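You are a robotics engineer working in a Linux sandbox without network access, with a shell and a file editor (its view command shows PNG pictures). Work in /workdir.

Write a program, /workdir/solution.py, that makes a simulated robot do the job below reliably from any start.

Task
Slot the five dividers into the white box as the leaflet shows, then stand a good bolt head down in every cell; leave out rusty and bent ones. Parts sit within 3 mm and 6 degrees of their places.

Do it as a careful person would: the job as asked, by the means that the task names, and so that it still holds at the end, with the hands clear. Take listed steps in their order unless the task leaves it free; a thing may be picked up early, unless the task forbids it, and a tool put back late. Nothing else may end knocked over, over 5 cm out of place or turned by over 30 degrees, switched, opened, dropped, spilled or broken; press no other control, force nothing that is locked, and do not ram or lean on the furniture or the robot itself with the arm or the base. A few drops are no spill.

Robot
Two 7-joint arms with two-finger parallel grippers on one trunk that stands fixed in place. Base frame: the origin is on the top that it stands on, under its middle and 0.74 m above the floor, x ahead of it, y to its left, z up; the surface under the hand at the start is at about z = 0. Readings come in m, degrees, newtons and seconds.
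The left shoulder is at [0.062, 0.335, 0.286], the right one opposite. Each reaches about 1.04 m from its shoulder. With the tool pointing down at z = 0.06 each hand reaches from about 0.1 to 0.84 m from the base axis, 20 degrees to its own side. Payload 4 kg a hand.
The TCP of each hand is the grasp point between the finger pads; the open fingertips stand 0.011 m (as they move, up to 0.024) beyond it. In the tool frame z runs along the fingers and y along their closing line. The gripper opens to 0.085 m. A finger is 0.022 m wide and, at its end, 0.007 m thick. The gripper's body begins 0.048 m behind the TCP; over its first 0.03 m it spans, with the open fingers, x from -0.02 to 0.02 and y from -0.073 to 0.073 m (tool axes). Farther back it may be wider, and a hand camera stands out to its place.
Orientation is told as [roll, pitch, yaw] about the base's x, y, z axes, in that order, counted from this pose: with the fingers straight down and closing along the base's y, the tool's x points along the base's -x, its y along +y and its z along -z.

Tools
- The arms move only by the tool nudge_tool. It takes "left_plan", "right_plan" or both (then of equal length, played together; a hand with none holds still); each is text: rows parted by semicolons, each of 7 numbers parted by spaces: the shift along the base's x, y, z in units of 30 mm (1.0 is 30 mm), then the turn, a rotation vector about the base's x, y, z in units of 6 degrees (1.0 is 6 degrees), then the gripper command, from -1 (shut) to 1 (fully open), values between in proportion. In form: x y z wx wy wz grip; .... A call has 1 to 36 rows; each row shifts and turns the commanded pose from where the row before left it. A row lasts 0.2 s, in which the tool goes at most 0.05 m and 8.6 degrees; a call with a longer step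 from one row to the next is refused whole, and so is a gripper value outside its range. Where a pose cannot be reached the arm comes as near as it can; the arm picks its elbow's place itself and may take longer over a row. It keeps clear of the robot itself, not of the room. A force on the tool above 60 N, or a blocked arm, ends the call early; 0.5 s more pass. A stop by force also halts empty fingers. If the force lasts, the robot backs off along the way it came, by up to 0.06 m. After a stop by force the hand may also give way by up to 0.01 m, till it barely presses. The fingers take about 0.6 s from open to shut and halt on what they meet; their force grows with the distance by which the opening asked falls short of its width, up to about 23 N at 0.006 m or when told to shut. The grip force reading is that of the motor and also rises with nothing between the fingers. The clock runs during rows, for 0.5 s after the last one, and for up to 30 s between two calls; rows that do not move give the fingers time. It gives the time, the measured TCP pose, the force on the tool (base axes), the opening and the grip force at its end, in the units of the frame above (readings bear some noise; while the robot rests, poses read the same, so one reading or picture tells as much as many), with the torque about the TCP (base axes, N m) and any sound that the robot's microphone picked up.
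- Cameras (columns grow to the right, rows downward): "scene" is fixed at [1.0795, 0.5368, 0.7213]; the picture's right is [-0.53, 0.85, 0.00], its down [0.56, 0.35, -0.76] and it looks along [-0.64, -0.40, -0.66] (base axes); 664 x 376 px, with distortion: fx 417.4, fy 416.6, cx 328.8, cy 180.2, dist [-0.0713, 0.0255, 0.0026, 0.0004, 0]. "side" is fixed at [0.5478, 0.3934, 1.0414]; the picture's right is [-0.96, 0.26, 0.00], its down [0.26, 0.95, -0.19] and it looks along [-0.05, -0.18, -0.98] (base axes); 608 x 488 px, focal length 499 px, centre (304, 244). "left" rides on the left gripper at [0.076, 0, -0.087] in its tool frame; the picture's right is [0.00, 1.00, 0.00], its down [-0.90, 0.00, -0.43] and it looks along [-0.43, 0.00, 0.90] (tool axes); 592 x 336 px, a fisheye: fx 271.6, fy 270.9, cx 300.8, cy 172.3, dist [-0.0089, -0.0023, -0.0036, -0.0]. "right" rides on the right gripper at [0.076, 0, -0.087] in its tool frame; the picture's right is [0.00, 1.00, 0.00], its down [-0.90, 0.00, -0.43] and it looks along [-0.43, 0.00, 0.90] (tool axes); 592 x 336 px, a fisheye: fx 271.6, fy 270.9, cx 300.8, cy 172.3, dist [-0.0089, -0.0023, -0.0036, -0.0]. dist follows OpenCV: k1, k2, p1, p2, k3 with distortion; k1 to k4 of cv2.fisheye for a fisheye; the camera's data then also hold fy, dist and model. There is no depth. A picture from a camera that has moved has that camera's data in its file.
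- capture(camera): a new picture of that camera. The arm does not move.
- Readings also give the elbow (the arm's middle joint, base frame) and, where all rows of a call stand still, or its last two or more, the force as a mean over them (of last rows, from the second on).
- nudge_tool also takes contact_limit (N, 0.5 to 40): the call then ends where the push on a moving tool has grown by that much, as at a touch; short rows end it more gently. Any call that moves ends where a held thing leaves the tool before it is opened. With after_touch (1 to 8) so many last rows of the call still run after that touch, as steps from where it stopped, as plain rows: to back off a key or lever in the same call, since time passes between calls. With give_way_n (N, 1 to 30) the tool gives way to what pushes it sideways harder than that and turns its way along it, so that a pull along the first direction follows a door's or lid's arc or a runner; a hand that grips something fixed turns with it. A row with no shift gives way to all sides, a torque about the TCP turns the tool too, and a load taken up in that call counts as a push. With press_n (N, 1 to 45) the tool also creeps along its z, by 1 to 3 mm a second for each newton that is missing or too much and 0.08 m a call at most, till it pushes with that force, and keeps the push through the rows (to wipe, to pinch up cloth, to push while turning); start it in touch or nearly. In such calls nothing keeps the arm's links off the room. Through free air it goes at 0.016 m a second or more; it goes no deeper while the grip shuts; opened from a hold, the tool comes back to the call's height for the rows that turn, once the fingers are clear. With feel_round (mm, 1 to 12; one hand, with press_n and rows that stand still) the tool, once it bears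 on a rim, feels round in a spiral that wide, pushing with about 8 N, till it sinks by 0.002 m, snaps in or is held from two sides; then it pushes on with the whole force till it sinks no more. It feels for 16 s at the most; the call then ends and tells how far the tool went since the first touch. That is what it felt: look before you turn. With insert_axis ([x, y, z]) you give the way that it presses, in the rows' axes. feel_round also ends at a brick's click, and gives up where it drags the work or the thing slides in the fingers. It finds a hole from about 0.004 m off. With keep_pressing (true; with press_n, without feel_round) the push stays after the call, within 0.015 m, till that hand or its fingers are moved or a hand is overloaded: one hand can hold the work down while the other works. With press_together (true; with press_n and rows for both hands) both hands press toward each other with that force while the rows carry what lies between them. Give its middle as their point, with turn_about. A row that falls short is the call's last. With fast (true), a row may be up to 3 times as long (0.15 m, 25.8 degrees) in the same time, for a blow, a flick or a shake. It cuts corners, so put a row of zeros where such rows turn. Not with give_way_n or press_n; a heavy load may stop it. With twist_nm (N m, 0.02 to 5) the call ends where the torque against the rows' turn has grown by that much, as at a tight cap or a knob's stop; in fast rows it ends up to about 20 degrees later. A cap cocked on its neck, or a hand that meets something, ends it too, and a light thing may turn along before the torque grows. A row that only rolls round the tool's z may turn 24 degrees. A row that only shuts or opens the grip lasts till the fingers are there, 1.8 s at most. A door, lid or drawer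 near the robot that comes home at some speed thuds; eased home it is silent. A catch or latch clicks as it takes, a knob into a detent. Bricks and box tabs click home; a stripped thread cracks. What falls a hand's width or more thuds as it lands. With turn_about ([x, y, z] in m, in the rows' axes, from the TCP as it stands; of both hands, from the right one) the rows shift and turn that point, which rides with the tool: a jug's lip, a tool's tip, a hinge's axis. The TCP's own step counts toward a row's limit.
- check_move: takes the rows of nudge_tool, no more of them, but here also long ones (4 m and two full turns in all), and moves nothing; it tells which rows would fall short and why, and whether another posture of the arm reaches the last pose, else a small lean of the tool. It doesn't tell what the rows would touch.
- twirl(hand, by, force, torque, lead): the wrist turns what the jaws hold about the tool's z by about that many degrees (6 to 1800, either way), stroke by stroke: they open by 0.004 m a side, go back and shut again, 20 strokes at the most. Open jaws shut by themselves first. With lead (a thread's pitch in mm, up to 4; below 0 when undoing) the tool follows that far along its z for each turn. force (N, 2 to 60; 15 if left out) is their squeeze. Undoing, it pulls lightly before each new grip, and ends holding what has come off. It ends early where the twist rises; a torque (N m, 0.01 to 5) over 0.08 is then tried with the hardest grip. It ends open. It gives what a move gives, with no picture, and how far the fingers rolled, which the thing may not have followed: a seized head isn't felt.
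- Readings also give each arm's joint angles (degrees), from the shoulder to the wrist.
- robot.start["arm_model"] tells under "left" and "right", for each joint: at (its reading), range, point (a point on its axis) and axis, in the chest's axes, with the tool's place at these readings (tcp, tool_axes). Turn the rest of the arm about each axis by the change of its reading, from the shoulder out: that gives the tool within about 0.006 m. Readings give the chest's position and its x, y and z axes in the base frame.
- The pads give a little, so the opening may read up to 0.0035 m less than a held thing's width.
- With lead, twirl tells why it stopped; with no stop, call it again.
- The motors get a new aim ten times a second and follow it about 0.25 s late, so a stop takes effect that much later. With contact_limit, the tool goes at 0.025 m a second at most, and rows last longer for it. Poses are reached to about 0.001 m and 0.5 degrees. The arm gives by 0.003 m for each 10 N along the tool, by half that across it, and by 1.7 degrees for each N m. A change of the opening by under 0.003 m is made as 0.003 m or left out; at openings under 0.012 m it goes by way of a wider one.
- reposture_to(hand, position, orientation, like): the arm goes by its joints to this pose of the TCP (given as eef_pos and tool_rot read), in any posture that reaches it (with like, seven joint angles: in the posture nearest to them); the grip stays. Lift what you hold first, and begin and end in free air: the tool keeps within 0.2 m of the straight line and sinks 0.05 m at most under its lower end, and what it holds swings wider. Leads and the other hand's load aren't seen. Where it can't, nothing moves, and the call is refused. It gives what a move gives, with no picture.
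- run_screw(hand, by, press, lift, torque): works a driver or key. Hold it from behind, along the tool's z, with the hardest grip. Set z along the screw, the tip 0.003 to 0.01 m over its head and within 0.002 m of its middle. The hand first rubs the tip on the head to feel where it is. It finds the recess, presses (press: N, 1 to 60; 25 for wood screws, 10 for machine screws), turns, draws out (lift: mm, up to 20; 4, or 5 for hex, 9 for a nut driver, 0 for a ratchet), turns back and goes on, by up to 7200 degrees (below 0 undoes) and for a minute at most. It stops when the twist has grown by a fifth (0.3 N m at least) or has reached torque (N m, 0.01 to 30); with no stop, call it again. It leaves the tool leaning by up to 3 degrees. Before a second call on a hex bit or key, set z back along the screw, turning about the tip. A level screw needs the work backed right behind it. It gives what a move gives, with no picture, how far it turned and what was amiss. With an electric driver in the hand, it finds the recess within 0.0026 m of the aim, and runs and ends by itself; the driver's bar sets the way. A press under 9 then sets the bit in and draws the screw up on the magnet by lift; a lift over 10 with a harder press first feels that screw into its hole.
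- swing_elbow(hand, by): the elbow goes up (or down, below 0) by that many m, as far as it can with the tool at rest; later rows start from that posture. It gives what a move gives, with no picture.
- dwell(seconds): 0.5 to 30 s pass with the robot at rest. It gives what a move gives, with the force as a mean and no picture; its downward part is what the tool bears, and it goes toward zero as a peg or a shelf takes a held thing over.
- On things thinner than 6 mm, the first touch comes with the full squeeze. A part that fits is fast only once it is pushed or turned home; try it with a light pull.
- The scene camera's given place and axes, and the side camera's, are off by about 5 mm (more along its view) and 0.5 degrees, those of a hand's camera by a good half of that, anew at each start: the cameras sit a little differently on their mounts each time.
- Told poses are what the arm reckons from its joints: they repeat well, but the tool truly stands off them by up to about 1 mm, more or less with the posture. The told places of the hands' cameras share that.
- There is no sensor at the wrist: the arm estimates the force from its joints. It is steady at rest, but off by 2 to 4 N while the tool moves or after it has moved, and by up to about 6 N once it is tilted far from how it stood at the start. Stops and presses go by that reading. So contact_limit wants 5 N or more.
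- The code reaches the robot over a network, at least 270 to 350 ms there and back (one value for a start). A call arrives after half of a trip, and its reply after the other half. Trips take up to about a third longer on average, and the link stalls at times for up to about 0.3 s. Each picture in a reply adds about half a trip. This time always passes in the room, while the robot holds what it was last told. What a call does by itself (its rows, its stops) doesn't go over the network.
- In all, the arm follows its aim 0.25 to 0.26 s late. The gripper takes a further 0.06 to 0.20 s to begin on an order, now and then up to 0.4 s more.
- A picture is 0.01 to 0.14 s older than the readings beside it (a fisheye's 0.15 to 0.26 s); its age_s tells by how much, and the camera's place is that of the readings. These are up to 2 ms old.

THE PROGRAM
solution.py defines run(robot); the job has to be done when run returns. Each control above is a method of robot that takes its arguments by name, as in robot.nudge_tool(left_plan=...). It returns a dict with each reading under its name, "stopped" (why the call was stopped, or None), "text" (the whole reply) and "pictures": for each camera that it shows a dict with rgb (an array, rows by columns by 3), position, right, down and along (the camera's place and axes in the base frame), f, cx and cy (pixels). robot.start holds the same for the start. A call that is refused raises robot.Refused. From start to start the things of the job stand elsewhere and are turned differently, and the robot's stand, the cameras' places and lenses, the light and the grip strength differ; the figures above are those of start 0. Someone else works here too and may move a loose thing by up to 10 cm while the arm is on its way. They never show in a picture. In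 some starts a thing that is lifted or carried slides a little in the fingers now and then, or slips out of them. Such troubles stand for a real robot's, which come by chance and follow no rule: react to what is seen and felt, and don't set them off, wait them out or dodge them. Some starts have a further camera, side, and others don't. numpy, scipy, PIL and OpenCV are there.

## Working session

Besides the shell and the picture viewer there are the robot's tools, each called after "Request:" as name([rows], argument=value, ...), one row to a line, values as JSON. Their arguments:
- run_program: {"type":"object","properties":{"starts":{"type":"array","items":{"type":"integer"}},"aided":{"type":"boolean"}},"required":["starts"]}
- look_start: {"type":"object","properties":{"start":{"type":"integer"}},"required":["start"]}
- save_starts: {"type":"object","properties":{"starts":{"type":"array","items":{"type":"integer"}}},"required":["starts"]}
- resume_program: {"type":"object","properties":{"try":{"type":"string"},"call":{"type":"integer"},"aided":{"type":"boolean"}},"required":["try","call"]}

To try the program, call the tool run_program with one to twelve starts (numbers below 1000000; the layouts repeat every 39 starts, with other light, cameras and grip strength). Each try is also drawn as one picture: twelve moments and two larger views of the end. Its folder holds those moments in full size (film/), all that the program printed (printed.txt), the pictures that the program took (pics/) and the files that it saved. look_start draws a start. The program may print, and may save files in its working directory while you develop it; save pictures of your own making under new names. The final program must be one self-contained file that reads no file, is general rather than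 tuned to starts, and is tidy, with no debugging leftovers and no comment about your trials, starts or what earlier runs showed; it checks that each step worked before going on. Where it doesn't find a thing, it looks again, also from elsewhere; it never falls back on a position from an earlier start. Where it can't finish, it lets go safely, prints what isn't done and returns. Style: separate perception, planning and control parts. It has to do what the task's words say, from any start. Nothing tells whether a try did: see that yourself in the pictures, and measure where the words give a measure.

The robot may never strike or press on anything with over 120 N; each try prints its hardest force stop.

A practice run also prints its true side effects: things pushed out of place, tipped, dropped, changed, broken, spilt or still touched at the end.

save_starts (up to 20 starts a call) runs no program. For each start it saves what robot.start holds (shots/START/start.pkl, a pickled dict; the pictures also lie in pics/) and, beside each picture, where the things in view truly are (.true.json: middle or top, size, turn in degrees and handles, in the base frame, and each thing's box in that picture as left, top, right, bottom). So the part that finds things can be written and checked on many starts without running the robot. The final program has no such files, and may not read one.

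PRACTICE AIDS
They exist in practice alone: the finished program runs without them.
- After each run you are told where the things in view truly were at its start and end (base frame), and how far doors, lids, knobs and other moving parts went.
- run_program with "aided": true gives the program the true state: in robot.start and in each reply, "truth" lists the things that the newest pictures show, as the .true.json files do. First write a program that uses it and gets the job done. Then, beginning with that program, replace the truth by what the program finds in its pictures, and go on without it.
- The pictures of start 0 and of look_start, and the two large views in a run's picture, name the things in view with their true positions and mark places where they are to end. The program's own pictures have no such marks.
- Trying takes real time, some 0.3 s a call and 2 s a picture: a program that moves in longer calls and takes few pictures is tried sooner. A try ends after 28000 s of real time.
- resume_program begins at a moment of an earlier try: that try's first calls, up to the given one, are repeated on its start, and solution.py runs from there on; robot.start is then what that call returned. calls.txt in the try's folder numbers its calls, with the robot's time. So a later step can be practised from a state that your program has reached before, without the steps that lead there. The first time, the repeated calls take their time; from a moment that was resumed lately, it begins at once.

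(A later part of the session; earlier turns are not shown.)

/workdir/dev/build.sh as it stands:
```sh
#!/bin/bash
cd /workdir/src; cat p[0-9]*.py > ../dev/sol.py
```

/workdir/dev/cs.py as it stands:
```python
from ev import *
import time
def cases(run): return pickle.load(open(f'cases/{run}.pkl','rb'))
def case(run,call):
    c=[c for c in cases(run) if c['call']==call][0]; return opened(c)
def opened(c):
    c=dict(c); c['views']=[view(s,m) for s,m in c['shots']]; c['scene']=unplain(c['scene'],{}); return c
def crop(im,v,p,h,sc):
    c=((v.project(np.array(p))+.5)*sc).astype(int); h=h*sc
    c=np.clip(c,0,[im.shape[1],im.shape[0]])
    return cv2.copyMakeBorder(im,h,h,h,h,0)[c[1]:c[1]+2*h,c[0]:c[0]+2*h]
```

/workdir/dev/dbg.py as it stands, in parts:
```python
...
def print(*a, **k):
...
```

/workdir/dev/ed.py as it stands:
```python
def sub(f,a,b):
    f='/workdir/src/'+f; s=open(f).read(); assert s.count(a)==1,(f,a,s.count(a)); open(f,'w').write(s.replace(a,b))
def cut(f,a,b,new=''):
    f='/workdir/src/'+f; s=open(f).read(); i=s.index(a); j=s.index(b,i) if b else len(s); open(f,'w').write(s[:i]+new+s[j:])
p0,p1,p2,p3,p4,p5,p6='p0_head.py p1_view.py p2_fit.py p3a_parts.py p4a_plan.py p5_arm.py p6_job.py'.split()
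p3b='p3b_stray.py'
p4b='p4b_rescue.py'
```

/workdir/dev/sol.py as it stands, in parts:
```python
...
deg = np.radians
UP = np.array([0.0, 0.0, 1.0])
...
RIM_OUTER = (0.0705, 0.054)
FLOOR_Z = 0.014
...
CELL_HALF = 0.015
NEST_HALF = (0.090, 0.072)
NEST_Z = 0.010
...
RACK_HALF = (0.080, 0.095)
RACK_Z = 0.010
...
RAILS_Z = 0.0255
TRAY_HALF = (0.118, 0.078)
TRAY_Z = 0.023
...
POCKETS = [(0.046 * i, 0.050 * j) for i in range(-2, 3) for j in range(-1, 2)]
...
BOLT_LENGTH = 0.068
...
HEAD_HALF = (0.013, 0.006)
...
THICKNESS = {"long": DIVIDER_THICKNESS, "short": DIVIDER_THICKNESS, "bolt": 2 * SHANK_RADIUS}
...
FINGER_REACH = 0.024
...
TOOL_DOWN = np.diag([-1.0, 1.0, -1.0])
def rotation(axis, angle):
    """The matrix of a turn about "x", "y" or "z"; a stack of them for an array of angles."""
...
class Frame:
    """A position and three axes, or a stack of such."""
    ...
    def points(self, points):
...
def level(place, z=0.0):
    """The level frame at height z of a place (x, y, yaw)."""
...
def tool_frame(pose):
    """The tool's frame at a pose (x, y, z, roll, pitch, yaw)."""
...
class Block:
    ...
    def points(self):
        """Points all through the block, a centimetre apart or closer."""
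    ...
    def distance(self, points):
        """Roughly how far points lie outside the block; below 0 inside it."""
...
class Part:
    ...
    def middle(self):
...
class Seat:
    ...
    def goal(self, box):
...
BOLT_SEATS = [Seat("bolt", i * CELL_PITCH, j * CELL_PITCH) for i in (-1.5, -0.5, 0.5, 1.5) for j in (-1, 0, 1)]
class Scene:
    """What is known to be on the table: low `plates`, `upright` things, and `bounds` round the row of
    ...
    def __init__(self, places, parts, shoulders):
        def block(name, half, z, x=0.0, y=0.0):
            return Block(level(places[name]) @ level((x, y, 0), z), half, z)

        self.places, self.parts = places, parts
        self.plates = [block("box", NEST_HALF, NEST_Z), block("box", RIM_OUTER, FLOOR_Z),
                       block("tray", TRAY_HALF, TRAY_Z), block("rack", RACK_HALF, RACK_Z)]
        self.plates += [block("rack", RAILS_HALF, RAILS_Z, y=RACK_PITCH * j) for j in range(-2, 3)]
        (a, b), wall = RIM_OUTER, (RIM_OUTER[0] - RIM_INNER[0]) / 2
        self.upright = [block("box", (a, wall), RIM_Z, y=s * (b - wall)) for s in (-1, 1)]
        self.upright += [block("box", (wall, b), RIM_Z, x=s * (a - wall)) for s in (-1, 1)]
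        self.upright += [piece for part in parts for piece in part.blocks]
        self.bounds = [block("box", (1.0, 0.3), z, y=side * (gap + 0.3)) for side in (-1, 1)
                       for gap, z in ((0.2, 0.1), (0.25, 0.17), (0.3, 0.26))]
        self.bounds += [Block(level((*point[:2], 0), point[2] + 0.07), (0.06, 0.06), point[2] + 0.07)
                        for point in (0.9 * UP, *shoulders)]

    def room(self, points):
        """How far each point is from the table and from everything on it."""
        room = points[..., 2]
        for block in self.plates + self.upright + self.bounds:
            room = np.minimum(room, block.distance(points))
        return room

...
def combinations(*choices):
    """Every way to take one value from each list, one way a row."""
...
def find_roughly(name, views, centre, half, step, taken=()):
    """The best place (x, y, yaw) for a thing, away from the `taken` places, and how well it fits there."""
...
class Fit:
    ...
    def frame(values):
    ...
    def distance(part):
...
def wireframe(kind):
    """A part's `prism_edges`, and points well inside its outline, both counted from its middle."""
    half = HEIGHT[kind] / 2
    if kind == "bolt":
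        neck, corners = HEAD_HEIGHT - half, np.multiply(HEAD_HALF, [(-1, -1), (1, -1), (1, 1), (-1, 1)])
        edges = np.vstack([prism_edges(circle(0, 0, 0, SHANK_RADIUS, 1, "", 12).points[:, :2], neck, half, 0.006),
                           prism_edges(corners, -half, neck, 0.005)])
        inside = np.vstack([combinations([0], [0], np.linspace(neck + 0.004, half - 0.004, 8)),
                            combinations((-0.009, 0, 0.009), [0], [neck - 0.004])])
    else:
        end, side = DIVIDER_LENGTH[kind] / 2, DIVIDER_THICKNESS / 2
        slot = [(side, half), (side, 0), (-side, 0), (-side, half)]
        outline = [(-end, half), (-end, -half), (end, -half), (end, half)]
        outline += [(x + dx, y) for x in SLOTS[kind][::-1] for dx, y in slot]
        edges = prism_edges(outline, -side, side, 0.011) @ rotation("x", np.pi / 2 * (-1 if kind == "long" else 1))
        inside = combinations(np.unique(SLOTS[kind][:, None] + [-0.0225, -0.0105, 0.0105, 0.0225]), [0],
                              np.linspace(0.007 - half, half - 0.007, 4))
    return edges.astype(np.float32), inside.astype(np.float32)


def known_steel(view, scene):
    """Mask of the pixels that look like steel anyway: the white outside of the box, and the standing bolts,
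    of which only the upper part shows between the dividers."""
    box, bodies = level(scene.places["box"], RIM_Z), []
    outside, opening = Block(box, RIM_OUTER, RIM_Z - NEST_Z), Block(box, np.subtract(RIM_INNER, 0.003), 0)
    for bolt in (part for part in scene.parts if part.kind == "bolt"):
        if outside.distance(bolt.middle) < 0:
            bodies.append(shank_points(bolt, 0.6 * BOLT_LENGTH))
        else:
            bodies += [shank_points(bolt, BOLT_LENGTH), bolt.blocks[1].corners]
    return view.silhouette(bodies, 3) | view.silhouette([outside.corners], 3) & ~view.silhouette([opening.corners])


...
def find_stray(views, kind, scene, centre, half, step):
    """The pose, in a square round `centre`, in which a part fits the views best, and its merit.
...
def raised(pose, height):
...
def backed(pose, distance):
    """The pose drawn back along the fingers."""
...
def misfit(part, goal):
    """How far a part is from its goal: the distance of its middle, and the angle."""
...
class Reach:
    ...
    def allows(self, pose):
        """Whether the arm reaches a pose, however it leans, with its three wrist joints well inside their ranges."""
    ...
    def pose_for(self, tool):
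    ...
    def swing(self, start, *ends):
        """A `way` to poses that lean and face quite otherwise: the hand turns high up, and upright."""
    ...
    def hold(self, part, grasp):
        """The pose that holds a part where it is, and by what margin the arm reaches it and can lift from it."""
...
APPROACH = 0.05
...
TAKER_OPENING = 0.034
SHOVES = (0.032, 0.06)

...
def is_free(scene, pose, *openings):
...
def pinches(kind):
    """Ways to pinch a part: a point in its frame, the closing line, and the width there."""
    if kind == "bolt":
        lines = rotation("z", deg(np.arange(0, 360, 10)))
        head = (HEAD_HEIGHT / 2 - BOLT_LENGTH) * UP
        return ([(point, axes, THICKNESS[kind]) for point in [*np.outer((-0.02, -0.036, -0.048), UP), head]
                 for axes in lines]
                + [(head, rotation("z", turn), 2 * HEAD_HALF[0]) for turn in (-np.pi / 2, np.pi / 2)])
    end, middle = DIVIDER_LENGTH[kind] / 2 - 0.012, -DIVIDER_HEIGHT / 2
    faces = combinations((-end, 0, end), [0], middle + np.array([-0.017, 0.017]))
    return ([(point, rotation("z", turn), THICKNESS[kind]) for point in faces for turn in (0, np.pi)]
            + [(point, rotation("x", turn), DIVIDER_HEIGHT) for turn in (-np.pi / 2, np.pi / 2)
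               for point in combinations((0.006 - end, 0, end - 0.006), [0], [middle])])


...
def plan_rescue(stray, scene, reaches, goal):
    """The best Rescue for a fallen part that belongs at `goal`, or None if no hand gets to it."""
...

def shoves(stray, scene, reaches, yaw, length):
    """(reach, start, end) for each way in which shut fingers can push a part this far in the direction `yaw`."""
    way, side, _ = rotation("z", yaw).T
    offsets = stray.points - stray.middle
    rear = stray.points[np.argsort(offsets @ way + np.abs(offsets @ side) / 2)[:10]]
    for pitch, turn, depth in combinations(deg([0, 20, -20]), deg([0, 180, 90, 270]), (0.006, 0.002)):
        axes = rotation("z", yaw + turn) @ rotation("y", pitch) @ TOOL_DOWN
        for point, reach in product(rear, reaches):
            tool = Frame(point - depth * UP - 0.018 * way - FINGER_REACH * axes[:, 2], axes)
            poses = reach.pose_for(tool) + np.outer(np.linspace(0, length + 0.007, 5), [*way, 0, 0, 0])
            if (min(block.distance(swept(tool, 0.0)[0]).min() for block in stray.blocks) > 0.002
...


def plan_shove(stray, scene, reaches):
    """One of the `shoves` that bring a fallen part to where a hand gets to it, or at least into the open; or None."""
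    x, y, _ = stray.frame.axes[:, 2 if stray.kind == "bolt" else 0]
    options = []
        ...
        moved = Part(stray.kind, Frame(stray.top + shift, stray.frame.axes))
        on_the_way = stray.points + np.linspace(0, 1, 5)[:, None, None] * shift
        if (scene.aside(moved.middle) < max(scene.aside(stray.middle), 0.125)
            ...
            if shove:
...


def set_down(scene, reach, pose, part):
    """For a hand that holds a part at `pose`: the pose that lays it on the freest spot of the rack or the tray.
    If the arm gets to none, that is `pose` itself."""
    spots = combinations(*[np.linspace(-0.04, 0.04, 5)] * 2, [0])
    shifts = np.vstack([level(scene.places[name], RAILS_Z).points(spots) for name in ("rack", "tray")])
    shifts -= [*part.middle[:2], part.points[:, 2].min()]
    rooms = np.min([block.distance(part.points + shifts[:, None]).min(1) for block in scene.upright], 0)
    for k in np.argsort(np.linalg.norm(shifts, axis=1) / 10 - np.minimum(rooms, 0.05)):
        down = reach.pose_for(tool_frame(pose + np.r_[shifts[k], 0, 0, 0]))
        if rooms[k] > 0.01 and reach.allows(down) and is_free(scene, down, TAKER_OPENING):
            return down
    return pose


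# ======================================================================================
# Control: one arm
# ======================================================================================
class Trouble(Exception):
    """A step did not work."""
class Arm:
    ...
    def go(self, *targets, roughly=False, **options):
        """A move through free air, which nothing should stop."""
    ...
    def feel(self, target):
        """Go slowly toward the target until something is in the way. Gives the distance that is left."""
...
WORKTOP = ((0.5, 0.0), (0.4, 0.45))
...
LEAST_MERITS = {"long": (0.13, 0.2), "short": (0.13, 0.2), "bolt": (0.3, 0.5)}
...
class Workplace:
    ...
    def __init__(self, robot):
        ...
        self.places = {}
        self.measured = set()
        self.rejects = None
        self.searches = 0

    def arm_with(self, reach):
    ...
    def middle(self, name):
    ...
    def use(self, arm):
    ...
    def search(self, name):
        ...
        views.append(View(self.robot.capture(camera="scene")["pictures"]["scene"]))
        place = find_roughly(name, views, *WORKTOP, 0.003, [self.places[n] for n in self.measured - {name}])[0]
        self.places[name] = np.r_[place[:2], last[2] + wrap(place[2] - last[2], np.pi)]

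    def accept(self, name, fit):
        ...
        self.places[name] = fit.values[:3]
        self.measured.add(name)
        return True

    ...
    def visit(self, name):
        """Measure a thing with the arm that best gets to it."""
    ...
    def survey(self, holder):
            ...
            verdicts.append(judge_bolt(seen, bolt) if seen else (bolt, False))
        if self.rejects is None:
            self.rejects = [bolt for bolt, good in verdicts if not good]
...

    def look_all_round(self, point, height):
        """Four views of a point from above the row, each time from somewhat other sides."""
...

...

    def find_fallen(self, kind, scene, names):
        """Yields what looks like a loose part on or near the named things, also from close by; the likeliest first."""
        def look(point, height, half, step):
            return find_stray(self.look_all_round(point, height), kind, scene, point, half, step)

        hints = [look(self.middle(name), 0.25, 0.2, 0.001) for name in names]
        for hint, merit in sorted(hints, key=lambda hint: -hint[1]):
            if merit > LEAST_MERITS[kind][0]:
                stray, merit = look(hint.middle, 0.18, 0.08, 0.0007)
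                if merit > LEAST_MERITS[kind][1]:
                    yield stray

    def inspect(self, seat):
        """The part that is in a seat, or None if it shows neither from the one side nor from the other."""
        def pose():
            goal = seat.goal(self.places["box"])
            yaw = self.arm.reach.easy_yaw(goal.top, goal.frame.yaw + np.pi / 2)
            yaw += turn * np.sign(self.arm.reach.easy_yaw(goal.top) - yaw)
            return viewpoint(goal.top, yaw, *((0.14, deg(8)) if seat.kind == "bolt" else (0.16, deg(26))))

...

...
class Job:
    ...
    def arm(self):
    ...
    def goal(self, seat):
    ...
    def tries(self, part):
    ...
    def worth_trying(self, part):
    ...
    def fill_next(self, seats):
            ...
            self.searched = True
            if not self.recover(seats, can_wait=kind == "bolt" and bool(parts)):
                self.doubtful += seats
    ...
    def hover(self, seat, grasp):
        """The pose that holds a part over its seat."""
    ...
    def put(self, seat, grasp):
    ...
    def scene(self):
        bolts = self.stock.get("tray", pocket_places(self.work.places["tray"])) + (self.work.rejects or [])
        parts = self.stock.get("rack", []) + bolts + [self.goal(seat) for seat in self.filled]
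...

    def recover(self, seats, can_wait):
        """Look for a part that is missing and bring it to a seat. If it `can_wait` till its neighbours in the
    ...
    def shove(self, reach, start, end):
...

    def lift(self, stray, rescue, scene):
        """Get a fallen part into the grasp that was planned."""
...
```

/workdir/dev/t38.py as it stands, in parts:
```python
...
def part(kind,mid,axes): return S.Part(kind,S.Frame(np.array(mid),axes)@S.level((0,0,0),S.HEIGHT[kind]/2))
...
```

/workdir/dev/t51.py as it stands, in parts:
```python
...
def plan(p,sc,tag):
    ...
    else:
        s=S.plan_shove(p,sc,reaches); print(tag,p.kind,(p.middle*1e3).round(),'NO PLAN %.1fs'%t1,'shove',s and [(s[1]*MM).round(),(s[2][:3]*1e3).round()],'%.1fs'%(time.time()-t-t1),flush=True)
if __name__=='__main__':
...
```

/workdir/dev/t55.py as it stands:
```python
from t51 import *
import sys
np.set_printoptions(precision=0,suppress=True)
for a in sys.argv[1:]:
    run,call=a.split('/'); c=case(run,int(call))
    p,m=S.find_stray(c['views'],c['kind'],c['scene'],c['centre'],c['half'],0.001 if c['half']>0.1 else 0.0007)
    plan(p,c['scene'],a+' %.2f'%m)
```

View /workdir/view/a.png

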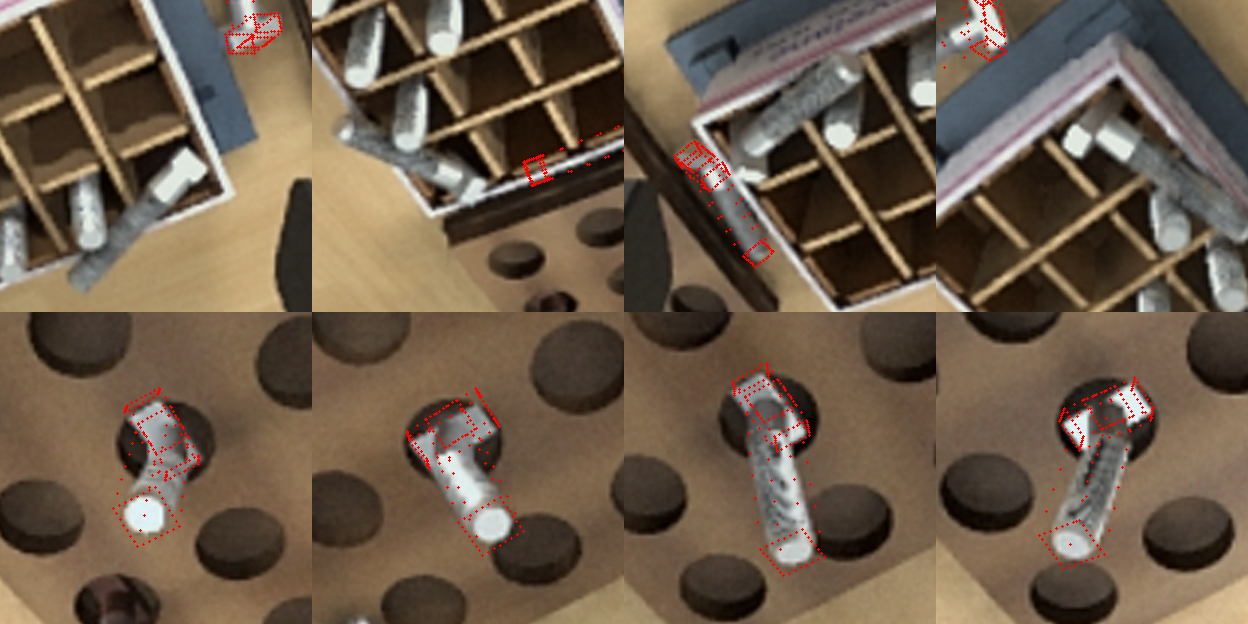

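```bash
cd /workdir/dev; rm -rf src_old7; cp -r ../src src_old7; python3 - <<'E'
from ed import *
# scene
sub(p0,'''        self.places, self.parts = places, parts
        self.plates = [block("box", NEST_HALF, NEST_Z), block("box", RIM_OUTER, FLOOR_Z),
                       block("tray", TRAY_HALF, TRAY_Z), block("rack", RACK_HALF, RACK_Z)]
''','''        self.places, self.parts, self.shoulders = places, parts, shoulders
        self.bases = {"box": block("box", NEST_HALF, NEST_Z), "tray": block("tray", TRAY_HALF, TRAY_Z),
                      "rack": block("rack", RACK_HALF, RACK_Z)}
        self.plates = [block("box", RIM_OUTER, FLOOR_Z), *self.bases.values()]
''')
sub(p0,'''    def room(self, points):''','''    def including(self, part):
        return Scene(self.places, self.parts + [part], self.shoulders)

    def under(self, point):
        """The name of the thing that is under a point, or None for the bare table."""
        return next((name for name, base in self.bases.items() if base.distance(point * [1, 1, 0]) < 1e-6), None)

    def room(self, points):''')
sub(p3b,'''        if outside.distance(bolt.middle) < 0:''','''        if outside.distance(bolt.frame.points(-0.8 * BOLT_LENGTH * UP)) < -0.008 and bolt.frame.axes[2, 2] > 0.9:''')
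sub(p3b,'''        if outside.distance(bolt.frame.points(-0.8 * BOLT_LENGTH * UP)) < -0.008 and bolt.frame.axes[2, 2] > 0.9:''','''        if outside.distance(bolt.middle) < -0.01:''')
# workplace
sub(p6,'''        self.measured = set()
        self.rejects = None
''','''        self.first_places = {}
        self.bad_pockets = set(range(len(POCKETS)))
        self.rejects = []
''')
sub(p6,'''        place = find_roughly(name, views, *WORKTOP, 0.003, [self.places[n] for n in self.measured - {name}])[0]
''','''        others = [self.places[other] for other in self.first_places if other != name]
        place = find_roughly(name, views, *WORKTOP, 0.003, others)[0]
''')
sub(p6,'        self.measured.add(name)\n','        self.first_places.setdefault(name, self.places[name])\n')
cut(p6,'        if self.rejects is None:','    def look_all_round','''        good = {k for k, (_, good) in enumerate(verdicts) if good}
        if len(self.bad_pockets) > len(POCKETS) - len(BOLT_SEATS):
            self.bad_pockets -= good
        self.rejects = [verdicts[k][0] for k in self.bad_pockets]
        return [verdicts[k][0] for k in good - self.bad_pockets]

''')
cut(p6,'    def find_fallen','    def inspect','''    def find_fallen(self, kind, scene, names):
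        """Yields what looks like a loose part on or near the named things, also from close by; the likeliest first."""
        areas = [(self.look_all_round(self.middle(name), 0.25), self.middle(name)) for name in names]
        for _ in range(4):
            hint, merit = max((find_stray(views, kind, scene, centre, 0.2, 0.001) for views, centre in areas),
                              key=lambda found: found[1])
            if merit < LEAST_MERITS[kind][0]:
                return
            stray, merit = find_stray(self.look_all_round(hint.middle, 0.18), kind, scene, hint.middle, 0.08, 0.0007)
            if merit > LEAST_MERITS[kind][1]:
                yield stray
            scene = scene.including(stray if merit > LEAST_MERITS[kind][1] else hint)

    def drift(self, name):
        """How far a thing has got from where it was first measured."""
        return (self.places[name] - self.first_places[name]) * [1, 1, 0]

''')
sub(p6,'(self.work.rejects or [])','self.work.rejects')
sub(p6,'''if not self.recover(seats, can_wait=kind == "bolt" and bool(parts)):''','''if not self.recover(seats, len(seats) - len(parts)):''')
cut(p6,'    def recover','    def shove','''    def recover(self, seats, missing):
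        """Look for the `missing` number of parts and deal with one of them; gives whether that was possible.
        While other bolts stand in the tray, only one that has fallen on the box is urgent."""
        kind = seats[0].kind
        can_wait = kind == "bolt" and missing < len(seats)
        names = ["box"] if can_wait else ["tray", "box", "rack"]
        for name in names:
            self.work.visit(name)
        scene = self.scene()
        for stray in self.work.find_fallen(kind, scene, names[::-1]):
            if self.worth_trying(stray) and (self.landed(stray, seats) or self.rescue(stray, scene, seats[0])):
                return True
            if can_wait and scene.under(stray.middle) != "box":
                missing -= 1
                if not missing:
                    return True
            elif self.worth_trying(stray):
                self.shove(stray, scene)
            scene = scene.including(stray)
        return False

    def landed(self, stray, seats):
        """Whether a fallen part stands in one of the seats, which is then to be checked."""
        for seat in seats:
            if not self.tries(stray) and misfit(stray, self.goal(seat))[0] < CELL_HALF and self.work.inspect(seat):
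                self.tried.append(stray.middle)
                self.doubtful.append(seat)
                return True
        return False

    def rescue(self, stray, scene, seat):
        """Bring a fallen part to a seat; gives False if no hand gets to it."""
        plan = plan_rescue(stray, scene, self.work.reaches, self.goal(seat))
        if plan is None:
            return False
        print("Picking up a fallen part for the", seat)
        self.tried.append(stray.middle)
        self.lift(stray, plan, scene)
        seated = self.arm.reach.hold(self.goal(seat), plan.grasp)[0]
        self.way_back = set_down(scene, self.arm.reach, seated, self.goal(seat))
        self.arm.go(*self.arm.reach.swing(self.arm.aim, self.hover(seat, plan.grasp)), rest=0)
        self.put(seat, plan.grasp)
        return True

''')
cut(p6,'    def shove','    def lift','''    def shove(self, stray, scene):
        """Push a fallen part to another place, if there is a way; it then has to be looked for anew."""
        base = scene.under(stray.middle)
        plan = plan_shove(stray, scene, self.work.reaches, base and self.work.drift(base))
        if plan is None:
            return
        reach, start, end = plan
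        self.tried.append(stray.middle)
        self.work.use(self.work.arm_with(reach))
        self.arm.go(*reach.swing(self.arm.aim, raised(backed(start, APPROACH), 0.05), backed(start, APPROACH)),
                    backed(start, 0.02), opening=0.0)
        if self.arm.feel(start) < 0.003:
            self.arm.feel(end)
        raise Trouble("no hand got to a fallen part, so it was pushed along")

''')
# planning
cut(p4b,'''    if kind == "bolt":
        lines''','    end, middle = DIVIDER','''    if kind == "bolt":
        lines = rotation("z", deg(np.arange(0, 360, 10)))
        shank, head = np.outer((-0.002, -0.02, -0.036, -0.048), UP), np.outer((-0.064, -0.071), UP)
        return ([(point, axes, THICKNESS[kind]) for point in (*shank, *head) for axes in lines]
                + [(point, axes, 2 * HEAD_HALF[0]) for point in head for axes in lines[9::18]])
''')
sub(p4b,'''    rear = stray.points[np.argsort(offsets @ way + np.abs(offsets @ side) / 2)[:10]]
    for pitch, turn, depth in combinations(deg([0, 20, -20]), deg([0, 180, 90, 270]), (0.006, 0.002)):
        axes = rotation("z", yaw + turn) @ rotation("y", pitch) @ TOOL_DOWN
        for point, reach in product(rear, reaches):
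            tool = Frame(point - depth * UP - 0.018 * way - FINGER_REACH * axes[:, 2], axes)
''','''    rear = stray.points[np.argmin(offsets @ way + np.abs(offsets @ side) / 2)]
    heights = np.arange(max(stray.points[:, 2].min() - 0.006, 0.002), rear[2] + 0.008, 0.003)
    for z, pitch, turn in combinations(heights, deg([0, 20, -20]), deg([0, 180, 90, 270])):
        axes = rotation("z", yaw + turn) @ rotation("y", pitch) @ TOOL_DOWN
        for aside, reach in product((0, 0.005, -0.005), reaches):
            tool = Frame(np.r_[rear[:2], z] + aside * side - 0.018 * way - FINGER_REACH * axes[:, 2], axes)
''')
sub(p4b,'''def plan_shove(stray, scene, reaches):
    """One of the `shoves` that bring a fallen part to where a hand gets to it, or at least into the open; or None."""
''','''def plan_shove(stray, scene, reaches, drift):
    """One of the `shoves` that bring a fallen part to where a hand gets to it, or at least into the open; or None.
    If the part lies on a thing, that may go along; `drift` tells how far it is out of its place already."""
''')
sub(p4b,'''        on_the_way = stray.points''','''        if drift is not None and np.linalg.norm(drift + shift) > max(np.linalg.norm(drift), MOST_DRIFT):
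            continue
        on_the_way = stray.points''')
sub(p4b,'SHOVES = (0.032, 0.06)','SHOVES = (0.028, 0.06)\nMOST_DRIFT = 0.033')
cut(p4b,'def set_down',None,'''def set_down(scene, reach, pose, part):
    """For a hand that holds a part at `pose`: the pose that lays it on the freest other spot of the rack or the tray.
    If the arm gets to none, that is `pose` itself."""
    spans = {"rack": (0.04, 0.04), "tray": (0.08, 0.04)}
    shifts = np.vstack([level(scene.places[name], RAILS_Z).points(combinations(*np.linspace(-np.array(span), span, 7).T, [0]))
                        for name, span in spans.items()])
    shifts -= [*part.middle[:2], part.points[:, 2].min()]
    rooms = np.min([block.distance(part.points + shifts[:, None]).min(1) for block in scene.upright], 0)
    for k in np.argsort(np.abs(np.linalg.norm(shifts, axis=1) - 0.06) / 10 - np.minimum(rooms, 0.065)):
        down = reach.pose_for(tool_frame(pose + np.r_[shifts[k], 0, 0, 0]))
        if rooms[k] > 0.01 and reach.allows(down) and is_free(scene, down, TAKER_OPENING):
            return down
    return pose


''')
sub(p4b,'''    spans = {"rack": (0.04, 0.04), "tray": (0.08, 0.04)}
    shifts = np.vstack([level(scene.places[name], RAILS_Z).points(combinations(*np.linspace(-np.array(span), span, 7).T, [0]))
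                        for name, span in spans.items()])
''','''    spots = combinations(*[np.linspace(-0.04, 0.04, 7)] * 2, [0])
    shifts = np.vstack([level(scene.places[name], RAILS_Z).points(spots * [stretch, 1, 1])
                        for name, stretch in (("rack", 1), ("tray", 2))])
''')
E
./build.sh; sed -i 's/s=S.plan_shove(p,sc,reaches)/s=S.plan_shove(p,sc,reaches,sc.under(p.middle) and np.zeros(3))/' t51.py; python3 t55.py 014_start32/{182,397,461} 014_start34/238 015_start37/{205,408,539} 015_start38/{551,612,679} 015_start0/{322,749} 015_start1/{380,439} 011_start22/{90,187} 011_start27/{111,177} 011_start29/{120,191}
```

```text
014_start32/182 0.92 bolt [338. 151.  30.] NO PLAN 6.0s shove None 16.8s
014_start32/397 1.02 bolt [425. 153.   9.] NO PLAN 5.5s shove [array([ 423.,  205.,   29.,    0.,    0., -364.]), array([419., 139.,  29.])] 15.8s
014_start32/461 1.09 bolt [411.  98.   7.] NO PLAN 6.0s shove [array([ 420.,  150.,   26.,    0.,    0., -370.]), array([414., 115.,  26.])] 0.2s
014_start34/238 0.93 bolt [310. 235.  30.] 5.4s L [ 342.  250.   48.    0.   12. -336.] 0.012 LIFT down [342. 250.  48.]
015_start37/205 0.83 bolt [491. 216.  30.] NO PLAN 4.8s shove None 7.9s
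015_start37/408 1.04 bolt [500. 214.  32.] 4.9s L [ 471.  204.   59.   -4.    1. -163.] 0.012 LIFT down [ 470. -179.   72.]
015_start37/539 1.04 bolt [538. 262.  30.] 5.0s L [ 524.  258.   49.   -4.    2. -168.] 0.012 LIFT down [467. 185.  58.]
015_start38/551 1.11 bolt [416. 159.   9.] NO PLAN 4.8s shove [array([426., 210.,  35.,   0.,   0., -11.]), array([412., 145.,  35.])] 8.1s
015_start38/612 1.05 bolt [187. 188.  32.] 4.6s R [186. 203.  54.   2.  -7. -91.] 0.012 LIFT down [360. 145.  67.]
015_start38/679 1.13 bolt [278. 210.  31.] 4.5s R [276. 246.  49.   4. -12. -90.] 0.012 LIFT down [358. 166.  52.]
015_start0/322 0.84 bolt [337. 207.  29.] NO PLAN 5.4s shove [array([ 392.,  231.,   59.,    0.,   20., -341.]), array([359., 220.,  59.])] 26.2s
015_start0/749 0.81 bolt [337. 207.  30.] 7.7s R [303. 197.  49.  -4.  -9.  20.] 0.012 LIFT down [326. 146.  60.]
015_start1/380 1.07 bolt [496. 129.   6.] NO PLAN 6.7s shove [array([547., 130.,  26.,   0.,   0., -89.]), array([480., 128.,  26.])] 16.5s
015_start1/439 1.08 bolt [433. 128.   6.] 7.5s L [ 418.  129.   25.    4.    4. -179.] 0.012 LIFT down [465. 190.  53.]
011_start22/90 0.41 short [ 531. -105.   48.] 0.1s L [ 530. -105.   81.    1.   -0.  -73.] 0.003 direct down [ 423. -133.   83.]
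011_start22/187 0.47 short [564. -95.  10.] NO PLAN 1.1s shove [array([549., -28.,  26.,   0.,   0., -74.]), array([568., -93.,  26.])] 11.7s
011_start27/111 0.57 short [668. 233.  11.] 0.2s L [ 670.  232.   27.   -3.   -8. -191.] 0.048 handover down [670. 232.  27.]
011_start27/177 0.48 short [658. 211.  22.] 0.1s L [ 659.  210.   55.   -1.    0. -115.] 0.003 direct down [659. 210.  55.]
011_start29/120 0.74 short [744. 144.  27.] 0.6s L [ 711.  146.   46.   -2.    1. -186.] 0.048 handover down [688. 201.  47.]
011_start29/191 0.52 short [526. 171.  64.] 0.2s L [ 526.  171.   77.    0.   -2. -290.] 0.048 handover down [526. 171.  77.]
```

```bash
cd /workdir; ls; ls dev | head -100; wc -l src/*; cat dev/build.sh; cat dev/inj.py; cat dev/dbg.py; cat dev/lg.sh
```

```text
dev
pics
runs
shots
solution.py
src
start0
view
D.pkl
E8.pkl
E9_0.pkl
E9_1.pkl
E9_10.pkl
E9_11.pkl
E9_12.pkl
E9_13.pkl
E9_2.pkl
E9_5.pkl
E9_6.pkl
E9_7.pkl
E9_8.pkl
E9_9.pkl
F.pkl
H.pkl
RK.pkl
SB.pkl
T.pkl
T8.pkl
build.sh
cam.py
cases
cases.txt
corr0.npy
cs.py
dbg.py
det.py
det1.py
e1.py
e2.py
e3.py
e4.py
ed.py
ev.py
inj.py
lg.sh
logs.py
m.py
mk7.py
mk8.py
mk9.py
mkset.py
montage.py
o1.txt
o2.txt
o3.txt
res.py
sol.py
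sol_old1.py
src_old1
src_old2
src_old3
src_old4
src_old5
src_old6
src_old7
t1.py
t10.py
t11.py
t12.py
t13.py
t14.py
t15.py
t16.py
t17.py
t18.py
t19.py
t2.py
t20.py
t21.py
t22.py
t23.py
t24.py
t25.py
t26.py
t27.py
t28.py
t29.py
t3.py
t30.py
t31.py
t32.py
t33.py
t34.py
t35.py
t36.py
t37.py
t38.py
t4.py
t40.py
t41.py
t42.py
t43.py
t44.py
t45.py
t46.py
t47.py
t48.py
t49.py
  257 src/p0_head.py
  229 src/p1_view.py
  149 src/p2_fit.py
  230 src/p3a_parts.py
  203 src/p3b_stray.py
  164 src/p4a_plan.py
  187 src/p4b_rescue.py
  150 src/p5_arm.py
  475 src/p6_job.py
 2044 total
#!/bin/bash
cd /workdir/src; cat p[0-9]*.py > ../dev/sol.py

# ---- development only: let parts fall on purpose, to practise picking them up
_P = {'long': 0.25, 'short': 0.25, 'bolt': 0.17}; _WINDOW = (0.6, 3.5); _DROP = []
_take = Job.take; _send0 = Arm._send; _pinch0 = Arm.pinch
def _take1(s, part, grasp):
    _T.setdefault('rng', np.random.default_rng(int(s.work.robot.start['pictures']['scene']['rgb'].sum())))
    _T['arm'] = _T['rng'].random() < _P[part.kind] and s.tried and np.linalg.norm(s.tried[-1] - part.middle) < 0.01
    _take(s, part, grasp)
def _pinch1(s, *a):
    _pinch0(s, *a)
    if _T.pop('arm', None): _DROP[:] = [s.reading['clock'] + 0.3 + _T['rng'].uniform(*_WINDOW)]
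def _send1(s, rows, **o):
    if _DROP and s.holds_something:
        k = max(int((_DROP[0] - s.reading['clock'] - 0.35) / 0.2), 0)
        if k < len(rows) or 'contact_limit' in o:
            _DROP.clear(); k = 0 if 'contact_limit' in o else k
            g = 2 * (s.width + 0.008) / 0.085 - 1; R = _T['rng']
            nudge = np.r_[R.normal(size=2) * 0.15, 0.1, R.uniform(-0.25, 0.25, 2), 0]
            last = [np.array(r.split(), float)[:6] * 0.8 + nudge for r in (rows[k:k + 2] + ['0 0 0 0 0 0 0'] * 2)[:2]]
            text = [' '.join(f'{v:.3f}' for v in [*r, g]) for r in last]
            _send0(s, rows[:k] + text + [f'0 0 0.1 0 0 0 {g:.3f}'] * 2 + ['0 0 0 0 0 0 -1'] * 2)
            _say('INJECTED', s.pose * _MM)
            return 'injected drop'
    elif _DROP: _DROP.clear()
    return _send0(s, rows, **o)
Job.take = _take1; Arm.pinch = _pinch1; Arm._send = _send1


# ---- development only
import pickle as _pickle, time as _time, traceback as _tb
_LOG = open('log.txt', 'w'); _EV = []; _T = {}
np.set_printoptions(suppress=True, linewidth=220, precision=2)
_MM = np.array([1e3, 1e3, 1e3, 57.3, 57.3, 57.3])
def _n(): return len(_T['tap'].log) - 1
def _say(*a): print(f'[{_n()}]', *[round(x, 4) if isinstance(x, float) else x for x in a], file=_LOG, flush=True)
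_print = print
def print(*a, **k):
    if k: _print(*a, **k)
    else: _say('PRINT', *a)
class _Tap:
    def __init__(s, robot):
        s._r = robot; s.start = robot.start; s.log = [('start', {}, robot.start)]
    def __getattr__(s, n):
        f = getattr(s._r, n)
        if not callable(f) or n == 'Refused': return f
        def call(**k):
            out = f(**k); s.log.append((n, k, out))
            if out.get('stopped') or (n == 'nudge_tool' and 'left the tool' in out['text']):
                h = 'left' if 'left_plan' in k else 'right'
                _say('STOP', str(out['stopped'])[:70], np.round(out[h + '_eef_pos'], 4).tolist(), out[h + '_wrist_force'], out[h + '_grip_width'], 't', out['clock'])
            elif n == 'nudge_tool' and 'short' in out['text'].lower().replace('short divider', ''): j = out['text'].lower().replace('short divider', '             ').find('short'); _say('SHORT', out['text'][max(j - 70, 0):j + 40].replace(chr(10), ' '))
            snd = [x for x in out if 'sound' in x and out[x]]
            if snd: _say('SOUND', [out[x] for x in snd])
            return out
        return call
def _rel(a, b):
    if a is None: return None
    r = b.frame.inverse() @ a.frame; r = r @ level((0, 0, wrap(r.yaw, np.pi) - r.yaw))
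    return np.r_[r.origin, Rotation.from_matrix(r.axes).as_rotvec()] * _MM
def _plain(x):
    if isinstance(x, View): return ('view', x._call, x._mount)
    if isinstance(x, Part): return ('part', x.kind, x.frame.origin, x.frame.axes)
    if isinstance(x, Frame): return ('frame', x.origin, x.axes)
    if isinstance(x, Calibration): return np.r_[x.mount, x.gains]
    if isinstance(x, Scene): return ('scene', x._args[0], _plain(x._args[1]), x._args[2])
    if isinstance(x, Reach): return ('reach', x.shoulder)
    if isinstance(x, Rescue): return None
    if isinstance(x, Fit): return ('fit', x.values, x.shares, x.counts)
    if isinstance(x, (list, tuple)): return [_plain(y) for y in x]
    return x
_vi = View.__init__
def _view_init(s, picture, cal=None, *a, **k):
    _vi(s, picture, cal, *a, **k); s._call = _n(); s._mount = cal and np.r_[cal.mount, cal.gains]
View.__init__ = _view_init
def _watch(name, show):
    f = globals()[name]
    def g(*a, **k):
        out = f(*a, **k); _EV.append((name, _n(), _plain(a), _plain(out))); _say(' ', name, *show(out, *a)); return out
    globals()[name] = g
_watch('find_twist', lambda o, *a: [round(o * 57.3, 1)])
_watch('find_pocketed_bolt', lambda o, v, b, *a: [_rel(o, b)])
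_watch('find_racked_divider', lambda o, v, b: [_rel(o, b)])
_watch('find_seated_bolt', lambda o, v, b: [_rel(o, b)])
_watch('find_seated_divider', lambda o, v, b: [_rel(o, b)])
_watch('find_racked_dividers', lambda o, *a: [[p.kind for p in o]])
_watch('find_roughly', lambda o, n, *a: [n, o[0].round(4).tolist(), o[1]])
_watch('calibrate_camera', lambda o, *a: [o[0].values[3:] * _MM, o[0].shares, np.array(o[1].gains)])
def _method(cls, name, show, before=False):
    f = getattr(cls, name)
    def g(s, *a, **k):
        if before: _say(name, *show(s, None, *a))
        out = f(s, *a, **k)
        if not before: _say(' ', name, *show(s, out, *a))
        return out
    setattr(cls, name, g)
_method(Workplace, 'accept', lambda s, o, n, fit: [n, o, fit.values[:3].round(4).tolist(), fit.shares, fit.counts])
_method(Workplace, 'survey', lambda s, o, n: [n, s.arm.name, len(o)])
_method(Arm, 'feel', lambda s, o, t: [s.miss(t) * _MM, s.reading[s.name + '_wrist_force'], s.width])
_watch('plan_transfer', lambda o, *a: ['======', 'left' if o[0].shoulder[1] > 0 else 'right', o[2].top.round(3).tolist(), 'pitch', round(np.degrees(np.arccos(min(1, -o[3].axes[2, 2])))), o[1].top.round(3).tolist()])
_si = Scene.__init__
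def _scene_init(s, places, parts, shoulders):
    _si(s, places, parts, shoulders); s._args = (dict(places), parts, shoulders)
Scene.__init__ = _scene_init
def _truth(p):
    things = [t for _, _, r in _T['tap'].log[-8:] for t in r.get('truth', [])]
    if not things: return ''
    t = min(things, key=lambda t: np.linalg.norm(np.array(t['centre']) - p))
    return f"TRUE {t['name']} {t['centre']} yaw {t['yaw']} tilt {t['tilt']}"
def _desc(p): return [(p.middle * 1e3).round(), 'tilt', round(np.degrees(np.arccos(np.clip(p.frame.axes[2, 2], -1, 1))))]
_watch('find_stray', lambda o, v, k, sc, c, h, st: [k, h, 'merit', round(o[1], 2), *_desc(o[0]), _truth(o[0].middle)])
_watch('plan_rescue', lambda o, *a: [None] if o is None else ['left' if o.reach.shoulder[1] > 0 else 'right', o.pick * _MM, o.width, 'grasp' if o.grasp else 'LIFT ONLY', o.meeting and (np.array(o.meeting) * _MM).round().tolist()])
_watch('plan_shove', lambda o, *a: [o and (np.array(o[1:]) * _MM).round().tolist()])
_method(Arm, 'pinch', lambda s, o, *a: [s.name, s.width, s.reading[s.name + '_wrist_force'], s.miss(s.aim) * _MM])
_method(Job, 'hand_over', lambda s, o, *a: ['done', s.arm.width])
_run = run
def run(robot):
    tap = _T['tap'] = _Tap(robot)
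    try:
        _run(tap)
    except Exception:
        _say(_tb.format_exc()); raise
    finally:
        _pickle.dump(tap.log, open('log.pkl', 'wb')); _pickle.dump(_EV, open('ev.pkl', 'wb'))
#!/bin/bash
# lg.sh run [width]
grep "INJECTED\|PRINT\|STOP\|find_stray.* 0.08 \|plan_rescue\|plan_shove\|SHORT\|SOUND\|Error" /workdir/runs/$1/log.txt | grep -v "Not done\|STOP.*held thing\|STOP.*changed by as\|Picking up" | sed 's/; the commanded pose is now the measured one//; s/ from the box.s middle//; s/  */ /g; s/PRINT //; s/bright long //; s/\.0,/,/g; s/ divider//g' | cut -c1-${2:-150}
```

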